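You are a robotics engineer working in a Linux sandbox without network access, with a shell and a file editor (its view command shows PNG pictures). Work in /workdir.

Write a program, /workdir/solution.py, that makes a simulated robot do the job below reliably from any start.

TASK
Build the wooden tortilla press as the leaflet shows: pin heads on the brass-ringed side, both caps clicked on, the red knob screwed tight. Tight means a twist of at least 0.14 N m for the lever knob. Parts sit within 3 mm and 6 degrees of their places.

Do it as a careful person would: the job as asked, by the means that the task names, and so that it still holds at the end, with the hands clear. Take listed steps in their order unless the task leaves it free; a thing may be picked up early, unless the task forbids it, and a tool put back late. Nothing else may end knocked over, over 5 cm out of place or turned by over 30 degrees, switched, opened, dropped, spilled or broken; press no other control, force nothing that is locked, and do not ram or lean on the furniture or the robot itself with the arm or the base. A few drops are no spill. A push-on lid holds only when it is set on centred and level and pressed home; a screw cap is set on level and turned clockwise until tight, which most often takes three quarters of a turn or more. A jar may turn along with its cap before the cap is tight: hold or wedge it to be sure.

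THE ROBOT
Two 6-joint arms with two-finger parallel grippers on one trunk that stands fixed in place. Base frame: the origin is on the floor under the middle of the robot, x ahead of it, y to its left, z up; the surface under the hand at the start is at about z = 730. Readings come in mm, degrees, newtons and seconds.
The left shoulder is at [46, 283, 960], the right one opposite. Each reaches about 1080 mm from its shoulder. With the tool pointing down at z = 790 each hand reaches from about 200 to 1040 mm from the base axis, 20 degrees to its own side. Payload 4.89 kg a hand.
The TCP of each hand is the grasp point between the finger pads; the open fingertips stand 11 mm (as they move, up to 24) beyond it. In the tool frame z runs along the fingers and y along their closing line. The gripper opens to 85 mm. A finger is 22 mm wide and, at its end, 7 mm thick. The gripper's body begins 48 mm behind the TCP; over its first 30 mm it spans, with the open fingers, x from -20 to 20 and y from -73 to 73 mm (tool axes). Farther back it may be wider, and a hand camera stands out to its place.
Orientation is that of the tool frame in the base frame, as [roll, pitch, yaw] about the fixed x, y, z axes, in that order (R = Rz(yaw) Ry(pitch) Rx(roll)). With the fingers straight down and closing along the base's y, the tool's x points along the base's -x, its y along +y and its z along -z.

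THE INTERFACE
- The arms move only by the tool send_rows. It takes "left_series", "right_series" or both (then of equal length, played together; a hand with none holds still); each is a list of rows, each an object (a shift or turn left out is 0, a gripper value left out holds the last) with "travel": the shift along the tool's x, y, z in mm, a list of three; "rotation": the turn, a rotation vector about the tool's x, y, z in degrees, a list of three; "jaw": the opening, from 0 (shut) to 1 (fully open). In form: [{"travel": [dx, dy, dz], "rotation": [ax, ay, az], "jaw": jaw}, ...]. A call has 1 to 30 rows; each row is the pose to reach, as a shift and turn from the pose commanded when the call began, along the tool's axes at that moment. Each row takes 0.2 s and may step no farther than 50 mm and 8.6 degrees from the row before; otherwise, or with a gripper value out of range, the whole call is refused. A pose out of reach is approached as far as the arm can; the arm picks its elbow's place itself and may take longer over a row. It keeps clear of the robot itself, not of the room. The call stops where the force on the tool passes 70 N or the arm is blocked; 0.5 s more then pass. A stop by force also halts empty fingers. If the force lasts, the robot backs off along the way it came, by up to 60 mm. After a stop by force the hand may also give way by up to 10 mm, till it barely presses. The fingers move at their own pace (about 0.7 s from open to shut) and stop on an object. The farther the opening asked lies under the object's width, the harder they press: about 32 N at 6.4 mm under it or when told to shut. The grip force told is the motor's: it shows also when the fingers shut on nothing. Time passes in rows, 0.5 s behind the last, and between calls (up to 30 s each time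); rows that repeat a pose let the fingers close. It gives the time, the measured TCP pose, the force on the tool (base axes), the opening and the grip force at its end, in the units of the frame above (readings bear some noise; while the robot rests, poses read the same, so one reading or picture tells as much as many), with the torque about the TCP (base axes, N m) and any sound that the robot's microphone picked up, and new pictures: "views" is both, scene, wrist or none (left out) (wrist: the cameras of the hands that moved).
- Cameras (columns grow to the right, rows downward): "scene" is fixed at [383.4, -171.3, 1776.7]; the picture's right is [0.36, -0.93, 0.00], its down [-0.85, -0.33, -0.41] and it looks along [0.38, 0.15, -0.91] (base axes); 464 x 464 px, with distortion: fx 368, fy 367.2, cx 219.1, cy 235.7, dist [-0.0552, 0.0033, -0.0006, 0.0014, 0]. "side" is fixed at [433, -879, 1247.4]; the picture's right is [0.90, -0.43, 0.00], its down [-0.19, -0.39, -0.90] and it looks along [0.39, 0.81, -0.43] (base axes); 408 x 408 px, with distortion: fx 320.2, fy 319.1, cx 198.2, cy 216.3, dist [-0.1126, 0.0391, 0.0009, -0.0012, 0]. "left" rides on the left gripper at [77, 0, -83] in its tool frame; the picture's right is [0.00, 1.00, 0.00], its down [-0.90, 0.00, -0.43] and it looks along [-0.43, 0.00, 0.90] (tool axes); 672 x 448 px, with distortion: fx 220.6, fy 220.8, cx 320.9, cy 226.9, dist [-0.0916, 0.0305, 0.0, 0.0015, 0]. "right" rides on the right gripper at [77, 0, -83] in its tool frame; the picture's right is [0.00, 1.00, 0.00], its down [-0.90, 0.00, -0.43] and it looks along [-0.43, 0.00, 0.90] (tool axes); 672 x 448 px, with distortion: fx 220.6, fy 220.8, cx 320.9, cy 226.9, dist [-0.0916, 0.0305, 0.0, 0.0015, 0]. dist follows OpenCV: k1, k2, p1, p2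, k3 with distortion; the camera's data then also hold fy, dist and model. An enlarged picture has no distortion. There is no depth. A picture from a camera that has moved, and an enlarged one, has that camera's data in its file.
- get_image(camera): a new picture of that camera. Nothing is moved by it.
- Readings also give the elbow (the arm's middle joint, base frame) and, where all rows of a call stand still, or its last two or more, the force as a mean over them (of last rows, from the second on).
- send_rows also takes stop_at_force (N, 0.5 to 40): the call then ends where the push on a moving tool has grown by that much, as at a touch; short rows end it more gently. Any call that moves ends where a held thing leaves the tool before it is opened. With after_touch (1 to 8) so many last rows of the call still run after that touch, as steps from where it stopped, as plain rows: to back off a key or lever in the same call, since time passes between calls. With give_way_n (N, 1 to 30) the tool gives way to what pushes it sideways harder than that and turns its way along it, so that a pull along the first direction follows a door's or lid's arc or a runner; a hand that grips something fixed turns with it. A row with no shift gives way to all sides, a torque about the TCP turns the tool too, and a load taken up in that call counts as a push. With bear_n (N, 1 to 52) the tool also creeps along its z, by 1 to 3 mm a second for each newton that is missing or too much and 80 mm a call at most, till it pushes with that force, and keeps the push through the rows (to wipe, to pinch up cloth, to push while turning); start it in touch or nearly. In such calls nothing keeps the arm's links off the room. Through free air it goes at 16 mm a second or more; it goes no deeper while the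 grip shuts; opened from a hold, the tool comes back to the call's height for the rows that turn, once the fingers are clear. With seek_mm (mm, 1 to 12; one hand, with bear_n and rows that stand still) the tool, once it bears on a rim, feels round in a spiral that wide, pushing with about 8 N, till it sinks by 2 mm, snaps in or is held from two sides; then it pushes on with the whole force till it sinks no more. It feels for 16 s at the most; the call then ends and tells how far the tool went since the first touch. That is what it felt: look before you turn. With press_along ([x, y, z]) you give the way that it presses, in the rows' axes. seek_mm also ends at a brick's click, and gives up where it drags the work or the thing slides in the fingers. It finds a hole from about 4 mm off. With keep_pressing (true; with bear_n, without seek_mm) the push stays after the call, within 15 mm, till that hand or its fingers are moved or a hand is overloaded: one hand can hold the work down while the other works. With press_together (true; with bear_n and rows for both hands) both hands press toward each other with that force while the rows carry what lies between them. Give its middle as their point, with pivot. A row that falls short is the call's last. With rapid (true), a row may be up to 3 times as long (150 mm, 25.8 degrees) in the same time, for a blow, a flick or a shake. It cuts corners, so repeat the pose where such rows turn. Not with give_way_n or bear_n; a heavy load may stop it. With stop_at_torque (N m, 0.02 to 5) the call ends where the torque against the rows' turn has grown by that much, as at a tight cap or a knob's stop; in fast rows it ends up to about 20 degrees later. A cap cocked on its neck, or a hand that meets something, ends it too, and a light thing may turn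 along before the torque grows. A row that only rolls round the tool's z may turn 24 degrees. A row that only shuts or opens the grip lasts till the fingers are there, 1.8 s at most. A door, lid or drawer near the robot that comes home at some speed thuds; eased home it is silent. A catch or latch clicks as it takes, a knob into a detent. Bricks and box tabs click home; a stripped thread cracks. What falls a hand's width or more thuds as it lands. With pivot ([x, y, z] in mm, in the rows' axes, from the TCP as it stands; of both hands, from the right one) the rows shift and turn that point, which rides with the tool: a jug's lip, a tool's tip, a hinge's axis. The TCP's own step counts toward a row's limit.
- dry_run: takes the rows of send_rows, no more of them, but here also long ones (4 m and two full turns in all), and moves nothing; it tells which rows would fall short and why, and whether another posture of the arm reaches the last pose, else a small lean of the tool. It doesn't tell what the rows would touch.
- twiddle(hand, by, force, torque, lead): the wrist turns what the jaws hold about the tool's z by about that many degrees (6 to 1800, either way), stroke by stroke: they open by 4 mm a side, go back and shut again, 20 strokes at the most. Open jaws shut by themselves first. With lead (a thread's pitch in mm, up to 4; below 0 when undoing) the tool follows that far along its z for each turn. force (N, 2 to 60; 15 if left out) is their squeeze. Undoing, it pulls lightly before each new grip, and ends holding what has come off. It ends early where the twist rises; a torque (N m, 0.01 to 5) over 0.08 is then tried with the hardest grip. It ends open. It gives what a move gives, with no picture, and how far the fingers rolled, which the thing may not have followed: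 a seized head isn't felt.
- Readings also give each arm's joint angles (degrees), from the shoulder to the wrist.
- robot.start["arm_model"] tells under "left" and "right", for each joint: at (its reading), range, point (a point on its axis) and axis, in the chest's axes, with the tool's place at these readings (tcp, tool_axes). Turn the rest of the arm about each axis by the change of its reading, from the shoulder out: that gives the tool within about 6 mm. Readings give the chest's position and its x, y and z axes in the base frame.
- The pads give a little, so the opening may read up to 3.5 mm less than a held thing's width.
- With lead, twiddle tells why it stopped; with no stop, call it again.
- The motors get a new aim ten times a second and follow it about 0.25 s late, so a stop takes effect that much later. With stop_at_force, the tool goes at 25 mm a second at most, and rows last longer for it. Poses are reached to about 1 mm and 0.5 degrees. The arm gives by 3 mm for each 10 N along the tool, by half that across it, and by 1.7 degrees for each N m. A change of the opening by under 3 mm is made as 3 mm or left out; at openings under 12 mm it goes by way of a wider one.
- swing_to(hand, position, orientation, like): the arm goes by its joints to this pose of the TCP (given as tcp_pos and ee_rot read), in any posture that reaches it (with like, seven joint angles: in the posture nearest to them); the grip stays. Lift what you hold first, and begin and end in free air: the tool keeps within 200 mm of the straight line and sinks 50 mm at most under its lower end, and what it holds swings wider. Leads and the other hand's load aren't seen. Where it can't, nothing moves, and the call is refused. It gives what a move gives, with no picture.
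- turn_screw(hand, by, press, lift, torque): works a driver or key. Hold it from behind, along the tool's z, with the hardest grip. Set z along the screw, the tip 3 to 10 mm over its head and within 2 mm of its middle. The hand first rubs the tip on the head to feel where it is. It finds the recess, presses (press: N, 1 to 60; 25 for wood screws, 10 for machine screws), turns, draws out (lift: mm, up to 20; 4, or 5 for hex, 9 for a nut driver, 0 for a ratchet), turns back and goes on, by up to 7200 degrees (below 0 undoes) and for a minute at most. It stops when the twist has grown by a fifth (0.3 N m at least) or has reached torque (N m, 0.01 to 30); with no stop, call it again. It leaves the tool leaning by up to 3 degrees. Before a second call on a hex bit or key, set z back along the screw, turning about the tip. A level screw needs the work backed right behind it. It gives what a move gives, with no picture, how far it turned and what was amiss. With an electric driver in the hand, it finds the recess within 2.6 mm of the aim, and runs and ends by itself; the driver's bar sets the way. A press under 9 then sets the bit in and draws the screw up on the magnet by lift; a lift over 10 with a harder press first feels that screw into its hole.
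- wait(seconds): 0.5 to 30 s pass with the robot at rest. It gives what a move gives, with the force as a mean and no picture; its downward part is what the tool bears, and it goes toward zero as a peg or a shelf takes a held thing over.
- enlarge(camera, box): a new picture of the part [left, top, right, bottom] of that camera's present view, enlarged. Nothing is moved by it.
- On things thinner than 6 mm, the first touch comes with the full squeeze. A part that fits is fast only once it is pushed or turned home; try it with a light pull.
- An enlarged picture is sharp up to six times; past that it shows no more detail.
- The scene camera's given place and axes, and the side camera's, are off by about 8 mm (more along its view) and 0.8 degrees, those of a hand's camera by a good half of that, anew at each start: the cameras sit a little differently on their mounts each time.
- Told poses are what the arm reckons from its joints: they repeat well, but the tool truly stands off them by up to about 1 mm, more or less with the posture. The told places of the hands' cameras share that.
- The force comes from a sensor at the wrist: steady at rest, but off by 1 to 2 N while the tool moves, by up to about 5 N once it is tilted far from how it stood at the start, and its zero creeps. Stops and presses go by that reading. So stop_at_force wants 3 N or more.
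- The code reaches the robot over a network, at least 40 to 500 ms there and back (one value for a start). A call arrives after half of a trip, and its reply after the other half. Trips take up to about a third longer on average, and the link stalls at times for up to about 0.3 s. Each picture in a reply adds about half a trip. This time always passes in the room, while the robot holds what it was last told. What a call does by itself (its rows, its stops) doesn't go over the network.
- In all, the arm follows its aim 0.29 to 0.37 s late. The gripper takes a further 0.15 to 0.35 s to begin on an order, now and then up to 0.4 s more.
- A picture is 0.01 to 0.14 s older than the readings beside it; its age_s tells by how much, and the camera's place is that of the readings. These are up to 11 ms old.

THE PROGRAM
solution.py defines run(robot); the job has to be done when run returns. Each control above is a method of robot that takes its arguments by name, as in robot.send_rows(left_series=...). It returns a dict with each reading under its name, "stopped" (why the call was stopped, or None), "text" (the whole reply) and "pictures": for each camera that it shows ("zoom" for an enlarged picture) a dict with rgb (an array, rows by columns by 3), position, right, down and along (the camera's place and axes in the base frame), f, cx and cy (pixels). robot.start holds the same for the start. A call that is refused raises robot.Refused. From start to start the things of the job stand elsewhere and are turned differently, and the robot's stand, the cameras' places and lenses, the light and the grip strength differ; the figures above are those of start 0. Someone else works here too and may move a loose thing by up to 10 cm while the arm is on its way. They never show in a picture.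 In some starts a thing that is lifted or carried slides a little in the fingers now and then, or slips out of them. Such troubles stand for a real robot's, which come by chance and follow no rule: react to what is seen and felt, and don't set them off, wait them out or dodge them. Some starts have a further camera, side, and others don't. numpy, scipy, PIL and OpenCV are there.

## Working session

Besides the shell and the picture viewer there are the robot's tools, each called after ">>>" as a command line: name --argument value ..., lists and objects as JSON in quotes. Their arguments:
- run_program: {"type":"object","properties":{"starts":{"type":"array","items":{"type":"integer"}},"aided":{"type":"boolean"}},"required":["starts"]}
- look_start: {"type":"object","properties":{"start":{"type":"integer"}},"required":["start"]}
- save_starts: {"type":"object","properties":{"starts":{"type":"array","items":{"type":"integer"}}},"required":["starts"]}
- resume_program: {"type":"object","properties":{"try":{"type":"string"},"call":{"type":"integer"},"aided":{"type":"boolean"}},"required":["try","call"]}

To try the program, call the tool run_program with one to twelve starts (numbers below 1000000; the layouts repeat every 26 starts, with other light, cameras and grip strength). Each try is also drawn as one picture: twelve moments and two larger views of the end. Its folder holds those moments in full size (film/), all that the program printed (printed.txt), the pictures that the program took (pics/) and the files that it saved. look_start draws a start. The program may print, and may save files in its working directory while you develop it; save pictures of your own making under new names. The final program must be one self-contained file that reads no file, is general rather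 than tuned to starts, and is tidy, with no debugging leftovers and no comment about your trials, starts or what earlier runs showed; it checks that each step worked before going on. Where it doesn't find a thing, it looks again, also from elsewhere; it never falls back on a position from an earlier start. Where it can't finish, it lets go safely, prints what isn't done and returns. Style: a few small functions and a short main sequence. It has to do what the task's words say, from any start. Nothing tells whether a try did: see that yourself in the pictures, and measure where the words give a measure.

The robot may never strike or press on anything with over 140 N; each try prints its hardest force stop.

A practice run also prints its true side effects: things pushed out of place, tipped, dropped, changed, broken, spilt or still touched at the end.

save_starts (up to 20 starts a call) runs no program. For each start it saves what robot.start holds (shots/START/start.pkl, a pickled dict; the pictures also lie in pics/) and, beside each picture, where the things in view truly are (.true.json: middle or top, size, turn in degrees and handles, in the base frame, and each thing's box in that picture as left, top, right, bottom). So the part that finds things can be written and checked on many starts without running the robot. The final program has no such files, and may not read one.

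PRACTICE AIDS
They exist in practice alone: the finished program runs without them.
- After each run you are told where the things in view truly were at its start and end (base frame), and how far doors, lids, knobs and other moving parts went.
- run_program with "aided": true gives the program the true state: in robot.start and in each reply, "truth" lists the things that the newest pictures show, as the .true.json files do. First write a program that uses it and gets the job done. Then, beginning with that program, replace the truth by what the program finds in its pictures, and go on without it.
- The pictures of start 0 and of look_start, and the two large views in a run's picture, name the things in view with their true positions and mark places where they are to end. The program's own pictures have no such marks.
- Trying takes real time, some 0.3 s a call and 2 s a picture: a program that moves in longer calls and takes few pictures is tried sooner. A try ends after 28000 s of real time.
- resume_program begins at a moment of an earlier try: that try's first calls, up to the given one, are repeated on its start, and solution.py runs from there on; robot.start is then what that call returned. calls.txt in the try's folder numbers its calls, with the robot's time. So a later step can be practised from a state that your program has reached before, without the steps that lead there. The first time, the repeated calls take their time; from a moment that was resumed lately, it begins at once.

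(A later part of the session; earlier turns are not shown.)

```bash
cd /workdir && cat src/45_find.py src/70_job.py
```

```text
# ---------------------------------------------------------------- finding

STEP = 2.5
GRID = np.stack(np.meshgrid(np.arange(520, 1250, STEP), np.arange(-720, 560, STEP), indexing="ij"), 2)
GREEN, BROWN, YELLOW, RED, BLACK, STEEL, SEEN = range(7)
LOOKS = {BASE: (BROWN, 28), LID: (BROWN, 22), LEVER: (YELLOW, 15), BLOCK: (YELLOW, 9),
         KNOB: (RED, 22), CAP: (BLACK, 11), PIN: (STEEL, 6)}


def overhead(view, image, height=0.0):
    """What an image of the view holds for each cell of the table, at a height over it."""
    points = np.c_[GRID.reshape(-1, 2), np.full(GRID.size // 2, TABLE + height)]
    return sample(image, view.pixels(points).reshape(GRID.shape), cv2.BORDER_CONSTANT)


def silhouette(view, bodies, grow):
    mask = np.zeros(PICTURE[::-1], np.uint8)
    for body in bodies:
        for solid in body.shape.solids:
            pixels = view.pixels(at(body.pose, solid.corners)).clip(-9999, 9999).round().astype(np.int32)
            cv2.fillConvexPoly(mask, cv2.convexHull(pixels), 1)
    return cv2.dilate(mask, np.ones((2 * grow + 1,) * 2, np.uint8)) > 0


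def colours(view):
    """For each pixel, which of the colours it has. The table's green sets the white balance."""
    seen = ~silhouette(view, [view.gripper], 6)
    middle = (abs(GRID[..., 0] - 830) < 150) & (abs(GRID[..., 1] + 100) < 480)
    middle &= overhead(view, seen.astype(np.float32)) > 0.99
    rgb = cv2.GaussianBlur(view.picture["rgb"].astype(np.float32), (0, 0), 0.6) + 1
    tints = overhead(view, rgb / rgb[..., 1:2])[middle]
    rgb *= (0.76, 1, 0.89) / np.median(tints[tints[:, 0] <= np.median(tints[:, 0])], axis=0)
    hue, rich, _ = cv2.split(cv2.cvtColor(rgb, cv2.COLOR_RGB2HSV))
    hue = (hue + 60) % 360 - 60
    change = np.log((rgb + 10) / (cv2.medianBlur(rgb.clip(0, 255).astype(np.uint8), 41) + 10.0))
    lighter, tinted = change.mean(2), abs(change[..., 0] - change[..., 1])
    odd = (np.maximum(lighter, 0) / 0.12 + tinted / 0.09 - 0.6).clip(0, 1) * (rich < 0.2)
    dark = ((-0.18 - lighter) / 0.2).clip(0, 1) * (rich < 0.25) * (tinted / 0.06).clip(0, 1)
    maps = [(abs(hue - 150) < 45) * (rich > 0.06) * (1 - odd), (abs(hue - 17) < 14) * (rich > 0.25),
            (abs(hue - 61) < 30) * (rich > 0.14), (abs(hue + 4) < 15) * (rich > 0.4), dark, odd, seen]
    return (np.dstack(maps) * seen[..., None]).astype(np.float32)


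def footprint(shape, T, grow=0):
    """The cells that a shape covers, around the place under its middle."""
    half = int(shape.radius / STEP) + 7
    mask = np.zeros((2 * half + 1,) * 2, np.uint8)
    for solid in shape.solids:
        cells = at(T, solid.corners)[:, 1::-1] - at(T, shape.centre)[1::-1]
        cv2.fillConvexPoly(mask, cv2.convexHull(((cells / STEP + half) * 16).astype(np.int32)), 1, shift=4)
    return cv2.dilate(mask, np.ones((2 * grow + 1,) * 2, np.uint8)).astype(np.float32)


def candidates(cell, part, maps, level):
    """Places where a patch of the part's colour and form lies on the table, or at a level over it on the wood
    of the press: (score, pose), best first."""
    colour, height = LOOKS[part.kind]
    known = [body for body in cell.bodies(part) if not level or LOOKS[body.kind][0] != BROWN]
    total = sum(overhead(view, image * ~silhouette(view, known, 3)[..., None], level + height) for view, image in maps)
    own, ground, seen = total[..., colour] * cell.top, total[..., BROWN if level else GREEN], total[..., SEEN]
    small = colour in (RED, BLACK, STEEL)
    inside = np.minimum(1.3 * own / (seen + 0.3), 0.9) if small else (own - ground) / (own + ground + 0.1)
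    outside = (3 * ground - 2 * seen if small else ground - 2 * own) / (seen + 0.3)
    poses, scores = part.kind.lying(part.kind.rests[0], 4 if part.big else 5), []
    for T in poses:
        body, ring = footprint(part.shape, T), footprint(part.shape, T, 5) - footprint(part.shape, T, 2)
        scores.append(cv2.filter2D(inside, -1, body / body.sum()) + cv2.filter2D(outside, -1, 0.4 * ring / ring.sum()))
    best, which, found = np.max(scores, 0) * cell.top, np.argmax(scores, 0), []
    for _ in range(3):
        spot = np.unravel_index(best.argmax(), best.shape)
        T = poses[which[spot]]
        found.append((best[spot], shifted(T, np.r_[GRID[spot] - at(T, part.shape.centre)[:2], level])))
        best[np.linalg.norm(GRID - GRID[spot], axis=2) < 0.5 * part.shape.radius + 10] = 0
    return found


def chart_table(cell, maps):
    """Find the table's top and its near edge."""
    green = sum(overhead(view, image[..., GREEN]) for view, image in maps) > 0.5
    green = cv2.morphologyEx(green.astype(np.uint8), cv2.MORPH_OPEN, np.ones((3, 3), np.uint8)) > 0
    rows = np.flatnonzero(green.sum(1) * STEP > 450)
    if not len(rows):
        raise Trouble("the table is not in sight")
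    columns = np.flatnonzero(green[rows[0]:rows[0] + 120].sum(0) * STEP > 80)
    cell.edge, cell.top = GRID[rows[0], 0, 0], np.zeros(green.shape, bool)
    cell.top[rows[0] + 1:, columns[0] + 8:columns[-1] - 7] = True


def chart_clutter(cell, maps):
    """Put walls of points around what is neither table nor part: low around small things, else high."""
    total = sum(overhead(view, image * ~silhouette(view, cell.bodies(), 6)[..., None]) for view, image in maps)
    strange = cell.top & (total[..., GREEN] < 0.5) & (total[..., SEEN] > 0.9)
    strange = cv2.morphologyEx(strange.astype(np.uint8), cv2.MORPH_OPEN, np.ones((2, 2), np.uint8))
    strange = cv2.morphologyEx(strange, cv2.MORPH_CLOSE, np.ones((13, 13), np.uint8))
    walls = [np.zeros((0, 3))]
    for contour in cv2.findContours(strange, cv2.RETR_EXTERNAL, cv2.CHAIN_APPROX_NONE)[0]:
        area, rim = cv2.contourArea(contour) * STEP ** 2, GRID[contour[::3, 0, 1], contour[::3, 0, 0]]
        if area > 500 and rim[:, 0].max() > cell.edge + 50:
            walls += [np.c_[rim, np.full(len(rim), TABLE + z)] for z in range(4, 300 if area > 3000 else 30, 12)]
    cell.clutter = np.vstack(walls)


def locate(cell, part, maps):
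    """Set the pose of a part that has none to what best suits the views, if anything does."""
    best = (1.3, None)
    for score, T in candidates(cell, part, maps, 0):
        for start in flips(part, T)[:1 + (part.kind in (BASE, LEVER))] if score + 1 > best[0] else []:
            part.pose = start
            shown = sorted(((in_sight(cell, view, part), view) for view, _ in maps), key=first, reverse=True)
            fits = [fit(cell, [view], part, start, 4, 3) for amount, view in shown[:2] if amount] or [(0, None)]
            best = max(best, (score + np.mean([support for support, _ in fits]), max(fits, key=first)[1]), key=first)
    part.pose = best[1]


def search(cell, part, maps):
    """Look from three sides at the places where a lost part may lie, the likeliest first."""
    last, part.pose = part.pose, None
    best = (0.6, last)
    places = sorted(((score - (0 if last is None else gap(T, last)[0] / 1500), T)
                     for level in ((0,) if part.big else (0, 28, 50))
                     for score, T in candidates(cell, part, maps, level)), key=first, reverse=True)
    for score, part.pose in places[:4]:
        views = []
        for azimuth in (0, -50, 50) if best[0] < 0.8 and (part.lost or score > 0.45) else ():
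            with suppress(Trouble):
                views.append(go_above(cell, part, azimuth).look(around(part, 30)))
        best = max(best, examine(cell, part, views), key=first) if views else best
        part.lost = best[1] is last
    part.pose = best[1]


def look_over(cell, x, azimuth):
    """Views of the table from one row of places, each with its map of colours."""
    for hand, ys in zip(cell.hands, ((200, -40), (-260, -480))):
        for y in ys:
            travel(cell, hand, pose((x, y, 1050)) @ tool(azimuth, -10), 85)
            view = hand.look(np.array(list(product((x - 100, x + 330), (y - 230, y + 230), (TABLE,)))))
            yield view, colours(view)
        park(cell, hand)


def survey(cell):
    """Find the lost parts or, with none lost, the base and all loose parts; look again from elsewhere if need be."""
    free, maps = [part for part in cell.parts if part.carrier is None], []
    wanted = [] if any(part.lost for part in free) else sorted(free, key=lambda part: list(LOOKS).index(part.kind))
    for x, azimuth in ((720, 180), (780, 140), (760, 220)):
        maps += look_over(cell, x, azimuth)
        chart_table(cell, maps)
        for part in wanted:
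            part.pose = None
        for part in wanted:
            locate(cell, part, maps)
        for part in free:
            if part.lost:
                search(cell, part, maps)
        missing = [part for part in free if part.lost or part.pose is None]
        if not missing:
            return chart_clutter(cell, maps)
    for part in missing:
        part.lost = True
    raise Trouble("not found: " + ", ".join(part.name for part in missing))
# ---------------------------------------------------------------- handling

SEARCH = [(0, 0), (1.4, 0), (-1.4, 0), (0, 1.4), (0, -1.4), (2.8, 0), (-2.8, 0), (0, 2.8), (0, -2.8)]
TIGHT = 0.2


def take(cell, plan, part):
    """Grip a part after a second look. Tells whether it did: the part may lie otherwise than planned."""
    hand, grip = plan.hand, plan.grip
    cell.tries[part, (hand, grip)] += 1
    park(cell, cell.other(hand))
    part.pose = plan.source
    travel(cell, hand, shifted(part.pose @ grip.pose, hover(part)), grip.width + SPARE)
    measure(cell, hand, part)
    if max(gap(plan.source, part.pose)) > 15:
        return False
    goal = part.pose @ grip.pose
    hand.move(shifted(goal, hover(part)))
    if hand.move(goal, 5, stop_at_force=8):
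        if gap(hand.pose, goal)[0] > 4:
            part.lose("has something in the way of the fingers")
        hand.move(shifted(hand.pose, 2 * Z))
    hand.jaws(0)
    if abs(hand.opening - grip.width) > 4:
        part.ride(part.carrier if part.big else None)
        part.lose("was missed by the fingers")
    hand.part, hand.plan, part.carrier, part.offset = part, plan._replace(source=part.pose), hand, inv(grip.pose)
    return True


def release(hand, way, carrier=None):
    """Open the fingers and draw back along the way; a held part is left to its new carrier."""
    if hand.part:
        hand.leave(carrier)
    hand.jaws(hand.opening + LET_GO)
    hand.move(shifted(hand.pose, way))


def set_down(cell, hand, spot):
    part, goal = hand.part, spot @ hand.plan.grip.pose
    travel(cell, hand, shifted(goal, (35 if part.big else 20) * Z))
    hand.move(shifted(goal, -0.5 * Z), 2.5, stop_at_force=12)
    part.pose = spot
    if abs(goal[2, 1]) > 0.6:
        release(hand, -25 * unit(goal[:3, 2] * (1, 1, 0)))
        part.lose("was left to roll over")
    release(hand, hover(part))


def shift(cell, part, goals, keep_free=()):
    """Move a part to a better spot; where it cannot be gripped, move a near neighbour away instead."""
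    plan = relay_plan(cell, part, goals, keep_free)
    for room, other in sorted(((apart(p.shape, p.pose, part.shape, part.pose, 80), p)
                               for p in cell.parts if p.loose and p is not part), key=first):
        if plan is None and room < 80:
            stays = [*keep_free, Body(other.shape, other.pose)]
            part, plan = other, relay_plan(cell, other, seats(cell, other, []), stays)
    if plan is None:
        raise Trouble("a part is out of reach")
    if take(cell, plan, part):
        set_down(cell, plan.hand, plan.goal)


def fetch(cell, part):
    """Bring a part before its seat, at every third try by way of another spot.
    Gives the hand and the seat, turned as that hand holds it."""
    goals = seats(cell, part, cell.bodies(part))
    cell.tries[part] += 1
    if cell.tries[part] % 3 == 0:
        shift(cell, part, goals, [Body(part.shape, part.pose)])
    for _ in range(6):
        plan = best_plan(picks(cell, part, part.pose, goals), goals)
        if plan is None:
            shift(cell, part, goals)
        elif take(cell, plan, part):
            seat = inv(part.host.pose) @ plan.goal
            travel(cell, plan.hand, plan.goal @ pose((0, 0, part.run)) @ plan.grip.pose)
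            return plan.hand, seat
    raise Trouble(f"the {part.name} could not be fetched")


def way_in(part, far):
    """The part's poses on its way to a height over its seat. A tongue sways as it enters its fork."""
    sway = [(3.5 * np.sin(k * np.pi / 4), -2, 37 - 0.4 * k) for k in range(33)] + [(0, 0, 14)]
    stations = [pose(point) for point in ((0, 0, part.run), *(sway if part.big else ()), (0, 0, far))]
    return [T for A, B in zip(stations, stations[1:]) for T in line(A, B, 2.6)]


def push_in(cell, hand, seat, force, near, far):
    """Line the held part up and push it in, to end between two heights over its seat.
    Where it is blocked before, try again a little to one side. Tells whether it met something."""
    part, before = hand.part, pose((0, 0, hand.part.run))
    for x, y in SEARCH:
        goal = aim(cell, hand, seat) @ pose((x, y, 0))
        hand.bring(goal @ before)
        met = hand.follow([goal @ T @ inv(part.offset) for T in way_in(part, far)], stop_at_force=force)
        if (inv(goal) @ part.pose)[2, 3] < near:
            return met
        hand.bring(goal @ before, 8)
        hand.bring(part.host.pose @ seat @ before)
    raise Trouble(f"the {part.name} does not go in")


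def back_out(hand, why):
    hand.bring(hand.part.pose @ pose((0, 0, hand.part.run)), 8)
    raise Trouble(f"the {hand.part.name} {why}")


def take_fitted(cell, part, grips):
    """Grip a part that is to stay on the press. Gives the hand."""
    options = picks(cell, part, part.pose, product(cell.hands, grips))
    plan = best_plan(options, options)
    if plan is None or not take(cell, plan, part):
        raise Trouble(f"the {part.name} is out of reach")
    plan.hand.leave(part.host)
    return plan.hand


def true_up(cell, part):
    """Shift the lid or the lever on the press until it lies straight at its seat."""
    for _ in range(3):
        if (abs(twist(inv(part.home) @ part.pose))[[0, 1, 5]] < (1.5, 1.0, 0.7)).all():
            return
        hand = take_fitted(cell, part, part.kind.grips)
        hand.move(part.home @ inv(part.pose) @ hand.pose)
        part.pose = part.home
        release(hand, hover(part))
        inspect(cell)


def slide_base(cell):
    """Slide the base to where the hands can do all the fitting, after clearing its way."""
    base, start, site = cell.base, cell.base.pose, building_site(cell)
    room = sweep(start, site)
    for part in in_the_way(cell, start, site):
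        base.pose = site
        goals = seats(cell, part, [])
        base.pose = start
        shift(cell, part, goals, room)
    holds = list(product(cell.hands, BASE.grips))
    plan = room and best_plan(picks(cell, base, start, holds), picks(cell, base, site, holds))
    if plan and take(cell, plan, base):
        plan.hand.bring(site, 8, stop_at_force=20)
        release(plan.hand, hover(base))


# ---------------------------------------------------------------- the leaflet's steps

def lay_on(cell, part):
    hand, seat = fetch(cell, part)
    if not push_in(cell, hand, seat, 14, 6, -9):
        back_out(hand, "finds nothing to rest on")
    part.pose = part.host.pose @ seat
    release(hand, hover(part), part.host)


def push_pin(cell, pin):
    true_up(cell, cell.before(pin))
    hand, seat = fetch(cell, pin)
    push_in(cell, hand, seat, 5, 4, -3)
    pin.pose = cell.base.pose @ seat
    release(hand, 40 * pin.pose[:3, 2], cell.base)


def back_pin(cell, hand, pin):
    """Set the shut fingertips against the head of a pin."""
    grip = min((pin.home @ spin @ PIN.grips[0].pose for spin in PIN.spins), key=lambda T: strain(hand.side, T))
    outward, corners = pin.home[:3, 2], (pad(1, 0).corners * (1, 0, 1)) @ grip[:3, :3].T
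    touch = pose(at(pin.home, (0, 0, 16)) - corners[(corners @ outward).argmin()], grip[:3, :3])
    travel(cell, hand, shifted(touch, 15 * outward), 0)
    hand.move(shifted(touch, -2 * outward), 1, stop_at_force=3)


def click_cap(cell, cap):
    hand, seat = fetch(cell, cap)
    helper = cell.other(hand)
    back_pin(cell, helper, cell.before(cap))
    push_in(cell, hand, seat, 6, 5, 1)
    outward = cap.home[:3, 2]
    steps = np.linspace(0.8, 20, 25)[:, None] * outward
    reply = cell.robot.send_rows(**hand.rows([shifted(hand.pose, -step) for step in steps]),
                                 **helper.rows([shifted(helper.pose, step) for step in steps]), stop_at_force=30)
    hand.read(reply), helper.read(reply)
    helper.move(shifted(helper.pose, -20 * outward))
    if "snap" not in reply["text"]:
        back_out(hand, "did not click on")
    cap.pose = cell.base.pose @ seat
    release(hand, 40 * outward, cell.base)


def start_knob(cell, knob):
    """Set the knob on its stud and give it a first turn under a light push."""
    hand, _ = fetch(cell, knob)
    hand.roll(-160)
    seat = knob.seat @ turn(Z, heading((inv(knob.host.pose) @ knob.pose)[:3, 0]))
    push_in(cell, hand, seat, 5, 8, 0)
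    hand.roll(160, bear_n=6)
    knob.pose = shifted(knob.home, 5 * Z)
    release(hand, hover(knob), knob.host)


def tighten(cell, knob):
    """Screw the knob down until it is tight, with the lever held straight in its fork."""
    hand, lever = take_fitted(cell, knob, KNOB.grips[:1]), knob.host
    place = at(lever.home @ knob.seat, KNOB.grips[0].pose[:3, 3] + Z)
    for _ in range(8):
        hand.move(pose(place, hand.pose[:3, :3]), 2, stop_at_force=8)
        text = hand.read(cell.robot.twiddle(hand=hand.side, by=720, force=15, torque=TIGHT, lead=1.0))["text"]
        if "shut on nothing" in text:
            knob.ride(None)
            knob.lose("fell off")
        if "torque asked" in text:
            hand.move(shifted(hand.pose, hover(knob)))
            knob.pose = knob.home
            inspect(cell)
            return true_up(cell, lever)
    raise Trouble("the knob does not get tight")


STEPS = {LID: lay_on, BLOCK: lay_on, LEVER: lay_on, PIN: push_pin, CAP: click_cap, KNOB: start_knob}


def build(cell):
    for hand in cell.hands:
        if hand.mount.pose is CAMERA:
            calibrate(cell, hand)
    survey(cell)
    slide_base(cell)
    inspect(cell)
    for part in cell.parts:
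        if part.loose:
            STEPS[part.kind](cell, part)
            inspect(cell)
    tighten(cell, cell.parts[-1])


def let_go(cell):
    """Put back what is held, and take the hands clear of the work."""
    for hand in sorted(cell.hands, key=lambda hand: hand.part is not None):
        with suppress(Trouble, cell.robot.Refused):
            if hand.part:
                set_down(cell, hand, hand.plan.source)
        with suppress(Trouble, cell.robot.Refused):
            if hand.part:
                hand.move(shifted(hand.pose, -200 * Z), 5, stop_at_force=12)
                hand.leave()
            hand.jaws(hand.opening + LET_GO)
            park(cell, hand)


def run(robot):
    cell, setbacks = Cell(robot), Counter()
    while setbacks.total() < 16 and max(setbacks.values(), default=0) < 4:
        try:
            return build(cell)
        except (Trouble, robot.Refused) as trouble:
            print("Setback:", trouble)
            setbacks[str(trouble)] += 1
        finally:
            let_go(cell)
    print("Not done:", *[f"fitting the {part.name}," for part in cell.parts if part.loose], "tightening the knob")
```

```bash
cd /workdir && cat dev_common.py; echo ------; cat exp/m3.py; echo ------; cat exp/m6.py; echo -----; cat exp/n2.py; echo -----; cat exp/t2.py; echo -----; cat exp/t12.py; echo ----; cat exp/off.py; echo ----; cat exp/t8.py; echo ---; cat exp/ed.py; cat fuzz.sh lg.sh
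```

```text
# ================================================================ development hooks
import time as _time, sys as _sys
np.set_printoptions(precision=2, suppress=True, linewidth=200)
_LOG = dict(n=0, call=0, truth=[])
_say = print
def print(*a, **k):
    with open('log.txt', 'a') as f: _say(*a, **k, file=f)
    if a and isinstance(a[0], str) and a[0] in ('Setback:', 'Not done:'): _say(f"#{_LOG['call']}", *[str(x)[:110] for x in a[1:]])
_adjust = adjust
def _name(b): return getattr(b, 'name', 'body')
def _overlay(view, items, name):
    im = np.ascontiguousarray(view.picture['rgb'][..., ::-1]).copy()
    for b, others, colour in items:
        eye = at(inv(b.pose), view.camera[:3, 3])
        scale = view.picture['f'] / max(np.linalg.norm(b.shape.centre - eye), .8 * b.shape.radius)
        p, _, _, l = b.shape.outline(eye, 5 / scale)
        seen = view.shows(at(b.pose, l), [b, *others])
        for u, v in view.pixels(at(b.pose, p[seen])).round().astype(int): im[v, u] = colour; im[v, u + 1] = colour
    cv2.imwrite(name, im)
def adjust(sights, mover, frame, tolerances):
    before = mover.pose
    s = _adjust(sights, mover, frame, tolerances)
    if mover is not sights[0][0].mount and _LOG.get('on', True):
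        v, b, o = sights[0]
        if not hasattr(v, 'tag'):
            _LOG['n'] += 1; v.tag = f"o{_LOG['n']:03d}"; v.items = {}
        for _, c, o in sights: v.items[c] = (c, o, (0, 0, 255) if isinstance(getattr(c, 'carrier', None), Hand) else (255, 255, 0))
        _overlay(v, v.items.values(), v.tag + '.png')
        print(f"   fit {v.tag} f{v.picture['f']:.0f} {_name(b)} sup {s:.2f}", twist(inv(before) @ mover.pose))
    return s
class _Spy:
    def __init__(s, robot): s.robot = robot
    def __getattr__(s, k):
        f = getattr(s.robot, k)
        if k == 'start': return dict(f, pictures=_LOG.get('pictures') or f['pictures'])
        if k == 'Refused': return f
        def g(**kw):
            r = f(**kw); _LOG['call'] += 1; _LOG['last'] = r
            if r.get('truth') and k in ('enlarge', 'get_image'):
                new = r['truth']; _LOG['truth'] = new + [t for t in _LOG['truth'] if not any(n['name'] == t['name'] and (t['name'] not in ('hinge pin', 'pin cap') or np.linalg.norm(np.subtract(n['centre'], t['centre'])) < 10) for n in new)][:20]
            if k in ('enlarge', 'get_image', 'wait'): return r
            opts = {a: b for a, b in kw.items() if not a.endswith('_series')}
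            sides = [a[:-7] for a in kw if a.endswith('_series')] or [kw.get('hand', 'left')]
            extra = [l for l in r['text'].split('\n') if not l.startswith(('left', 'right', 'chest', 'time_s', 'truth')) and 'joints allow' not in l and not l.startswith('hardest') and l.strip()]
            if 'leant' in r['text'] or 'thud' in r['text'] or 'crack' in r['text']: _say(f"#{_LOG['call']}", extra[0][:80])
            if opts or extra or r['stopped']:
                print(f" #{_LOG['call']} {k} {opts}", *[f"{d[0]} p{np.array(r[d+'_tcp_pos'])} F{np.array(r[d+'_force'])} T{np.array(r[d+'_torque'])} w{r[d+'_grip_width']}" for d in sides], ' / '.join(extra).replace('the force on the tool changed by as much as was asked; the commanded pose now lies on the row\'s line, as far along as the tool got','touch')[:400])
            return r
        return g
def _trace(name):
    f = globals()[name]
    def g(*a, **k):
        print(f">> #{_LOG['call']} {name}", *[_name(x) if isinstance(x, (Body, Part)) else x.side if isinstance(x, Hand) else f"[{x.hand.side} cost {x.cost:.1f} grip {x.grip.cost:.1f} to {x.goal[:3,3]}]" if isinstance(x, Plan) else '' for x in a])
        return f(*a, **k)
    globals()[name] = g
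def truth_pose(t):
    k = {'press base': BASE, 'press lid': LID, 'pressure block': BLOCK, 'press lever': LEVER, 'hinge pin': PIN, 'lever knob': KNOB, 'pin cap': CAP}.get(t['name'])
    if k is None: return None, None
    T = flat(*t['centre'][:2], t['yaw'] + 90 * (k is PIN)) @ k.rests[0]
    return k, shifted(T, (t['centre'] - at(T, k.shape.centre)) * (1, 1, 0))

import pickle as _pickle
def _save(cell, tag):
    ref = lambda c: None if c is None else ('h', c.side) if isinstance(c, Hand) else ('p', c.name)
    _pickle.dump(dict(parts=[(ref(p.carrier), p.offset) for p in cell.parts], lost=[p.lost for p in cell.parts], mounts=[h.mount.pose for h in cell.hands], hands=[(h.pose,h.opening) for h in cell.hands], call=_LOG['call'], n=_LOG['n'],
        table=(cell.edge, cell.top, cell.clutter), pictures={k: dict(v, rgb=None) for k, v in cell.robot.start['pictures'].items()}), open(f'state{_LOG["call"]}.pkl', 'wb'))
    print(f'== checkpoint {tag} call {_LOG["call"]}')
def _load(robot, f):
    d = _pickle.load(open(f, 'rb')); _LOG.update(pictures=d['pictures'], call=d['call'], n=d['n'])
    cell = Cell(robot); cell.edge, cell.top, cell.clutter = d['table']
    for h, m in zip(cell.hands, d['mounts']): h.mount.pose = m
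    for p, (c, o) in zip(cell.parts, d['parts']):
        p.carrier = None if c is None else next(x for x in cell.hands if x.side == c[1]) if c[0] == 'h' else next(x for x in cell.parts if x.name == c[1])
        p.offset = o
        if c and c[0] == 'h': p.carrier.part = p
    for p, n in zip(cell.parts, d.get('lost', [n > 1 for n in d.get('doubts', [])])): p.lost = n and p.carrier is None
    return cell
def _truth(*names):
    r = _LOG['last']
    print('   truth:', *[f"{t['name']} {t.get('centre')} y{t.get('yaw')};" for t in r.get('truth', []) if any(n in t['name'] for n in names)])
------
for _n in ('take','shift','aim','slide_base','take_stock','let_go','back_pin','set_down','true_up'): _trace(_n)
_survey=survey
def survey(cell,wanted):
    _LOG['on']=False
    try:
        if cell.edge: _save(cell,'survey')
        return _survey(cell,wanted)
    finally:
        _LOG['on']=True
        print('   found:',*[f"{p.name} {'-' if p.pose is None else _off(p)};" for p in wanted])
def _step(f):
    def g(cell,part):
        _save(cell,f.__name__+' '+part.name); f(cell,part)
    return g
for _k in STEPS: STEPS[_k]=_step(STEPS[_k])
tighten=_step(tighten)
def _true(p):
    T=[t for t in _LOG['truth'] if truth_pose(t)[0] is p.kind]
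    c=at(p.pose,p.shape.centre)
    return min(T,key=lambda t:np.linalg.norm(c-t['centre'])) if T else None
def _off(p):
    t=_true(p)
    return '?' if t is None else f"{(t['centre']-at(p.pose,p.shape.centre)).round(1)} t{t['tilt']}"
_fit_held=fit_held
def fit_held(cell,view,hand):
    a=_off(hand.part); s=_fit_held(cell,view,hand); print('   held',hand.part.name,'true-believed',a,'->',_off(hand.part),'base',_off(cell.base)); return s
_measure=measure
def measure(cell,hand,part,anyhow=False):
    _LOG['on']=not anyhow
    try:
        v=_measure(cell,hand,part,anyhow); _LOG['on']=True
        if anyhow: fit(cell,v,part,part.pose,.1,.1)
        return v
    finally: _LOG['on']=True; print('   measured',part.name,'true-believed',_off(part),f'/{np.degrees(np.arccos(part.pose[2,2].clip(-1,1))):.0f}',*(['off seat',twist(inv(part.home)@part.pose)] if part.carrier else []))
_inspect=inspect
def inspect(cell):
    print(f">> #{_LOG['call']} inspect"); _inspect(cell)
    for p in load(cell,cell.base)[1:]:
        if p.big:
            t,b=_true(p),_true(cell.base)
            rel=(at(inv(flat(*b['centre'][:2],b['yaw'])),t['centre'])-at(p.seat,p.shape.centre))[:2] if t and b else '?'
            print('   lies',p.name,twist(inv(p.home)@p.pose)[[0,1,5]],'true',rel)
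_travel=travel
def travel(cell,hand,goal,opening=None):
    try: _travel(cell,hand,goal,opening)
    except Trouble as e:
        if 'no clear' in str(e): _save(cell,'noway'); print('   noway',hand.side,goal.round(3).tolist(),opening)
        raise
_run=run
def _verdict(robot):
    things=robot.get_image(camera='scene').get('truth',[])+_LOG['truth']
    b=next((t for t in things if t['name']=='press base'),None)
    if not b: return
    parts=kit(); base=parts[0]; base.pose=flat(*b['centre'][:2],b['yaw']); out=[]
    for p in parts[1:]:
        c=at(p.home,p.shape.centre); T=[t for t in things if truth_pose(t)[0] is p.kind]
        T=[t for t in T if np.linalg.norm(c-t['centre'])<20][:1]
        out.append(f"{p.name.split()[-1]} "+(','.join(f'{v:.0f}' for v in (T[0]['centre']-c)@base.pose[:3,:3]).replace('-0','0') if T else 'OFF'))
    _say('end:','; '.join(out))
def run(robot):
    try: _run(_Spy(robot))
    finally:
        _say('calls',_LOG['call'],'t',_LOG['last']['time_s']); _verdict(robot)
------
_DROP={}
_follow=Hand.follow
_tr2=travel
def travel(cell,hand,goal,opening=None):
    _LOG['carry']=hand.part is not None and not _LOG.get('lg')
    try: _tr2(cell,hand,goal,opening)
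    finally: _LOG['carry']=False
def follow(self,path,opening=None,**o):
    if _LOG.get('carry') and self.part and self.part.name in _DROP:
        _LOG['carry']=False; f=_DROP.pop(self.part.name); k=max(1,int(f*len(path)))
        _follow(self,path[:k]); p=self.part
        _say(f"#{_LOG['call']} DROP {p.name} at {f:.1f}",at(p.pose,p.shape.centre).round(0),'in base',at(inv(_LOG['cell'].base.pose),at(p.pose,p.shape.centre)).round(0)[:2])
        self.robot.send_rows(**self.rows([self.pose]*3,self.opening+9))
        return _follow(self,[self.pose]*4,0)
    return _follow(self,path,opening,**o)
Hand.follow=follow
_lg2=let_go
def let_go(cell):
    _LOG['lg']=True
    try: _lg2(cell)
    finally: _LOG['lg']=False
def _run(robot):
    cell=_LOG['cell']=Cell(robot); rng=np.random.default_rng(int(abs(robot.start['left_tcp_pos'][0]*10+robot.start['right_tcp_pos'][1]*1000))+SEED)
    for n in rng.choice([p.name for p in cell.parts[1:]],DROPS,replace=False): _DROP[n]=rng.uniform(.05,1.05)
    stuck,state=0,None
    while stuck<5:
        try: build(cell); return
        except (Trouble,robot.Refused) as t: print('Setback:',t)
        finally: let_go(cell)
        now=(sum(p.loose for p in cell.parts),len(_DROP)); stuck=stuck+1 if now==state else 0; state=now
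    _say('gave up')
SEED,DROPS=0,4
-----
exec(open('/workdir/exp/off.py').read())
cell=state('runs/028_start4/state460.pkl') if sys.argv[1]=='8' else state('runs/027_start7/'+sorted([f for f in __import__('os').listdir('runs/027_start7') if f.endswith('pkl')],key=lambda f:int(f[5:-4]))[{'7':6,'5':4,'4':3}[sys.argv[1]]])
p=cell.parts[int(sys.argv[1])]; G=p.kind.grips; goals=seats(cell,p,cell.bodies(p))
for rest in p.kind.rests[1:]:
  for yaw in range(0,360,60) if rest[2,2]>-.9 or p.big else (0,):
    p.pose=flat(800,-380-140*(p.kind is BLOCK),yaw)@rest; out=[]; t=time.time()
    for _ in range(6):
        if best_plan(picks(cell,p,p.pose,goals),goals): out.append('OK'); break
        plan=relay_plan(cell,p,goals)
        if not plan: out.append('NONE'); break
        out.append(f"{plan.hand.side[0]}{G.index(plan.grip)} c{plan.cost:.0f} t{np.degrees(np.arccos(plan.goal[2,2].clip(-1,1))):.0f}"); p.pose=plan.goal
        if p.big and not lies_flat(p.pose):
            r=max(p.kind.rests,key=lambda r:r[2,:3]@p.pose[2,:3]); p.pose=flat(*p.pose[:2,3],heading(p.pose[:3,1])-90)@r
    print(p.name,f'{rest[2,2]:.0f}',yaw,*out,f'{time.time()-t:.0f}s',flush=True)
-----
# offline planner fuzz: python exp/t2.py seed n statefile...
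exec(open('/workdir/exp/off.py').read())
from lay import layout
def adjust(*a): return 1.
def flips(part,T): return [T,T]
def chart_clutter(*a): pass
def print(*a): log.append('!'+str(a[-1]))
_take=take
def take(cell,plan,part):
    R.expect=lambda d:plan.grip.width if plan.hand.side==d else 0
    log.append(f"{part.name.replace('lever ','').replace('lid ','')}:{plan.hand.side[0]}{plan.cost:.0f}")
    if part.name==victim[0]:
        victim[0]=None; P=part.pose
        for _ in range(200):
            a=rng.uniform(0,6.3); T=shifted(P,rng.uniform(50,100)*np.array([np.cos(a),np.sin(a),0]))
            if cell.holds(at(T,part.shape.corners)-(10,0,0)) and cell.clearance([(part.shape,T)],cell.bodies(part))>=8 and np.hypot(*T[:2,3])<1050: part.pose=T; log.append(f'moved{T[:2,3].round()}'); break
        return False
    r=_take(cell,plan,part); R.expect=lambda d:0; return r
def survey(cell,wanted):
    if cell.edge: raise SystemError('resurvey')
    cell.edge,cell.top,cell.clutter=TABLES[k]
    for t in layout(k):
        kd,T=truth_pose(t)
        p=next((p for p in cell.parts if p.kind is kd and p.pose is None),None)
        if p and not any(q.kind is kd and q.pose is not None and gap(q.pose,T)[0]<15 for q in cell.parts): p.pose=T
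_bs=building_site
def building_site(cell):
    T=_bs(cell); log.append(f"site{T[:2,3].round()}{gap(T,cell.base.pose)[1]:.0f}"); return T
_push=push_in
def push_in(*a): _push(*a); return True
Fake.twiddle=lambda s,**k: dict(s.reply(),text='torque asked')
TABLES=pickle.load(open('exp/tables.pkl','rb'))
seed=int(sys.argv[1])
for k in map(int,sys.argv[2:]):
    rng=np.random.default_rng(seed*100+k); victim=[rng.choice([p.name for p in kit()[1:]]+['lid','lever']) if seed else None]
    R=Fake(pickle.load(open(f'shots/{k}/start.pkl','rb'))); log=[]; t0=time.time()
    try: run(R)
    except SystemError as e: log.append('FAIL')
    except Trouble as e: log.append('FAIL '+str(e))
    _say(k,*log,f'sim {R.t:.0f} cpu {time.time()-t0:.0f}',flush=True)
-----
# offline planner fuzz: python exp/t2.py seed n statefile...
exec(open('/workdir/exp/off.py').read())
from lay import layout
def adjust(*a): return 1.
def flips(part,T): return [T,T]
def chart_clutter(*a): pass
def print(*a): log.append('!'+str(a[-1]))
_take=take
def take(cell,plan,part):
    R.expect=lambda d:plan.grip.width if plan.hand.side==d else 0
    log.append(f"{part.name.replace('lever ','').replace('lid ','')}:{plan.hand.side[0]}{plan.cost:.0f}")
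    if part.name==victim[0]:
        victim[0]=None; P=part.pose
        for _ in range(200):
            a=rng.uniform(0,6.3); T=shifted(P,rng.uniform(50,100)*np.array([np.cos(a),np.sin(a),0]))
            if cell.holds(at(T,part.shape.corners)-(10,0,0)) and cell.clearance([(part.shape,T)],cell.bodies(part))>=8 and np.hypot(*T[:2,3])<1050: part.pose=T; log.append(f'moved{T[:2,3].round()}'); break
        return False
    r=_take(cell,plan,part); R.expect=lambda d:0; return r
def survey(cell,wanted):
    if cell.edge: raise SystemError('resurvey')
    cell.edge,cell.top,cell.clutter=TABLES[k]
    U=rng.uniform
    for p in sorted(cell.parts,key=lambda p:[BASE,LID,LEVER,PIN,BLOCK,KNOB,CAP].index(p.kind)):
        for _ in range(3000):
            x,y,a={BASE:(U(760,905),U(-180,-40),rng.choice([-90,90])+U(-20,20)),LID:(U(870,975),U(80,205),U(0,360)),LEVER:(U(760,1005),U(-520,-150),U(0,360)),PIN:(U(645,830),U(0,250),U(-20,45)+90)}.get(p.kind,(U(645,1020),U(-555,110),U(0,360)))
            T=flat(x,y,a)@p.kind.rests[0]; T=shifted(T,((x,y,0)-at(T,p.shape.centre))*(1,1,0))
            if cell.holds(at(T,p.shape.corners)-(10,0,0)) and cell.clearance([(p.shape,T)],cell.bodies(p),18)>=18 and np.hypot(x,y)<1080: p.pose=T; break
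        else: raise SystemError('no layout')
    if DUMP: _save(cell,'start')
_bs=building_site
def building_site(cell):
    T=_bs(cell); log.append(f"site{T[:2,3].round()}{gap(T,cell.base.pose)[1]:.0f}"); return T
_push=push_in
def push_in(*a): _push(*a); return True
Fake.twiddle=lambda s,**k: dict(s.reply(),text='torque asked')
TABLES=pickle.load(open('exp/tables.pkl','rb'))

DUMP=len(sys.argv)>3
_travel=travel
def travel(cell,hand,goal,opening=None):
    try: _travel(cell,hand,goal,opening)
    except Trouble as e:
        log.append(f'noway{hand.pose[:3,3].round()}{goal[:3,3].round()}'); raise
_lg=let_go
def let_go(cell):
    global CELL; CELL=cell
    if any(p.loose for p in cell.parts): draw(cell,f'v/fuzz{seed}.png'); _LOG['call']=900000+seed; _save(cell,'x'); import os; os.replace(f'state{900000+seed}.pkl',f'v/fuzz{seed}.pkl')
    _lg(cell)
for seed in range(int(sys.argv[1]),int(sys.argv[2])):
    rng=np.random.default_rng(seed); k=int(rng.integers(13)); victim=[rng.choice([p.name for p in kit()[1:]]+['lid','lever'])]
    R=Fake(pickle.load(open(f'shots/0/start.pkl','rb'))); log=[]; t0=time.time()
    try: run(R)
    except SystemError as e: log.append('FAIL '+str(e))
    except (Trouble,AssertionError) as e: log.append('FAIL '+str(e)[:200])
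    _say(seed,k,*log,f'sim {R.t:.0f} cpu {time.time()-t0:.0f}',flush=True)
----
exec(open('/workdir/exp/load.py').read()); exec(open('/workdir/dev_common.py').read()); exec(open('/workdir/exp/fake.py').read())
print=_say
def state(f):
    R=Fake(pickle.load(open('/workdir/shots/0/start.pkl','rb'))); cell=_load(R,f)
    for h in cell.hands: h.pose=R.T[h.side]=pose((500, 430 * SIDES[h.side], 1020)) @ tool(180)
    for h,(T,w) in zip(cell.hands,pickle.load(open(f,'rb')).get('hands',[])): h.pose=R.T[h.side]=T; h.opening=R.w[h.side]=w
    return cell
def draw(cell,name,extra=()):
    im=np.full((600,1100,3),255,np.uint8); px=lambda p:np.c_[500-p[:,1],1150-p[:,0]].astype(np.int32)
    cv2.line(im,(0,int(1150-cell.edge)),(1100,int(1150-cell.edge)),(0,150,0))
    for (u,v),z in zip(px(cell.clutter),cell.clutter[:,2]): cv2.circle(im,(int(u),int(v)),1,(0,0,255) if z>790 else (255,150,0))
    for c,bs in (((0,0,0),[(b.shape,b.pose) for b in cell.bodies()]),((255,0,255),extra)):
        for sh,T in bs:
            for s in sh.solids: cv2.polylines(im,[cv2.convexHull(px(at(T,s.corners)))],True,c)
    cv2.imwrite(name,im)
import json
def zooms(run): return sorted(glob.glob(f'/workdir/runs/{run}/pics/*zoom.png'))
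def picture(f):
    j=json.load(open(f[:-4]+'.json')); j['rgb']=np.array(Image.open(f).convert('RGB')); return j
def find_zoom(run,tag):
    o=cv2.imread(f'/workdir/runs/{run}/{tag}.png')[::8,::8].astype(int)
    return min(zooms(run),key=lambda f:abs(cv2.imread(f)[::8,::8]-o).mean())
def view_of(run,tag,side,opening):
    d=pickle.load(open(glob.glob(f'/workdir/runs/{run}/state*.pkl')[0],'rb'))
    return View(picture(find_zoom(run,tag)),Body(None,d['mounts'][side=='right']),opening)
def state_before(run,call): return state(max((f for f in glob.glob(f'/workdir/runs/{run}/state*.pkl') if int(f.split('state')[-1][:-4])<=call),key=lambda f:int(f.split('state')[-1][:-4])))
def rectify(view,T,xs,ys,z,s=6):
    g=np.stack(np.meshgrid(np.arange(*ys,1/s),np.arange(*xs,1/s)),2); P=np.c_[g[...,1].ravel(),g[...,0].ravel(),np.full(g.size//2,z)]
    im=sample(view.picture['rgb'],view.pixels(at(T,P)).reshape(g.shape))[...,::-1].copy()
    for y in range(int(np.ceil(ys[0]/10))*10,ys[1],10): u=int((y-ys[0])*s); cv2.line(im,(u,0),(u,8),(0,0,255)); cv2.putText(im,str(y),(u-12,20),0,.4,(0,0,255))
    return im
----
exec(open('/workdir/exp/load.py').read()); _a=adjust
exec(open('/workdir/dev_common.py').read()); adjust=_a
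from lay import layout
print=_say
_c=candidates; _f=fit
def candidates(*a):
    global C; C=_c(*a); return C
def fit(*a):
    r=_f(*a); F.append(r[0]); return r
only=sys.argv[2].split(',') if len(sys.argv)>2 else None
for f in sorted(glob.glob(sys.argv[1])):
    k=int(f.split('start')[1].split('/')[0]); d=pickle.load(open(f,'rb')); t0=time.time()
    class R: start=pickle.load(open(f'shots/0/start.pkl','rb'))
    cell=Cell(R); V=[View(l,Body(None,m),85) for l,m in d['views'][:4]]
    maps=[(v,colours(v)) for v in V]; chart_table(cell,maps); print('start',k,'edge',cell.edge)
    tr=[truth_pose(t) for t in (d.get('truth') or layout(k%26))]
    for p in sorted(cell.parts,key=lambda p:list(LOOKS).index(p.kind)):
        F=[]; locate(cell,p,maps); T=[T for kd,T in tr if kd is p.kind]
        err=lambda P:min(np.linalg.norm((at(t,p.shape.centre)-at(P,p.shape.centre))[:2]) for t in T)
        e=None if p.pose is None else min((np.linalg.norm(at(t,p.shape.centre)-at(p.pose,p.shape.centre)),min(gap(t,p.pose@s)[1] for s in p.kind.spins)) for t in T)
        bad=e is None or e[0]>7 or e[1]>20
        if bad or only and p.name in only: print('  ',p.name,e and np.round(e,0),'BAD' if bad else '',*[f"{s:.2f}{'' if err(P)<15 else 'x'}" for s,P in C],np.round(F,2))
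    chart_clutter(cell,maps)
    im=np.full((*GRID.shape[:2],3),60,np.uint8); im[cell.top]=(0,110,0)
    ij=lambda P:np.clip(((P[:,:2]-GRID[0,0])/STEP).round().astype(int),0,np.array(im.shape[:2])-1).T
    for p in cell.bodies(): im[tuple(ij(at(p.pose,p.shape.skin)))]=(255,200,0)
    im[tuple(ij(cell.clutter))]=(0,255,255); im[tuple(ij(cell.clutter[cell.clutter[:,2]>800]))]=(255,0,0)
    Image.fromarray(im[::-1,::-1]).save(f'v/map{k}.png')
    TABLES=globals().get('TABLES',{}); TABLES[k%26]=(cell.edge,cell.top,cell.clutter); pickle.dump(TABLES,open('exp/tables.pkl','wb'))
---
def sub(f,*pairs):
    s=open(f).read()
    for a,b in zip(pairs[::2],pairs[1::2]):
        assert s.count(a)==1,(f,a,s.count(a)); s=s.replace(a,b)
    open(f,'w').write(s)
def cut(f,a,b,new):
    s=open(f).read(); i=s.index(a); j=s.index(b,i) if b else len(s); open(f,'w').write(s[:i]+new+s[j:])
#!/bin/bash
export OMP_NUM_THREADS=1 OPENBLAS_NUM_THREADS=1
(timeout 560 python exp/t2.py $1 0 1 2 3 4 5 > v/f1.txt 2>&1 & timeout 560 python exp/t2.py $1 6 7 8 9 10 11 > v/f2.txt 2>&1; wait); cat v/f1.txt v/f2.txt | tail -${2:-30}
#!/bin/bash
# lg.sh run from to : log lines between two call numbers
python - "$@" <<'Q'
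import sys,re
on=False; a,b=int(sys.argv[2]),int(sys.argv[3]); n=0
for l in open(f'/workdir/runs/{sys.argv[1]}/log.txt'):
    m=re.search(r'#(\d+)|call (\d+)',l)
    if m: n=int(m.group(1) or m.group(2))
    if a<=n<=b and 'found:' not in l or 'found:' in l and a<=n<=b and len(sys.argv)>4:
        l=re.sub(r' +',' ',l.strip()); l=re.sub(r' T\[.*?\]','',l); l=l.replace('send_rows ','').replace("'stop_at_force': ",'').replace('true-believed','err').replace('stopped in row','row').replace('[ ','[').replace(' ]',']')
        l=re.sub(r'\((left|right) hand\)','',l); l=re.sub(r'(-?\d+\.\d)\d',r'\1',l)
        print(l[:230 if 'found' not in l else 400])
Q
```

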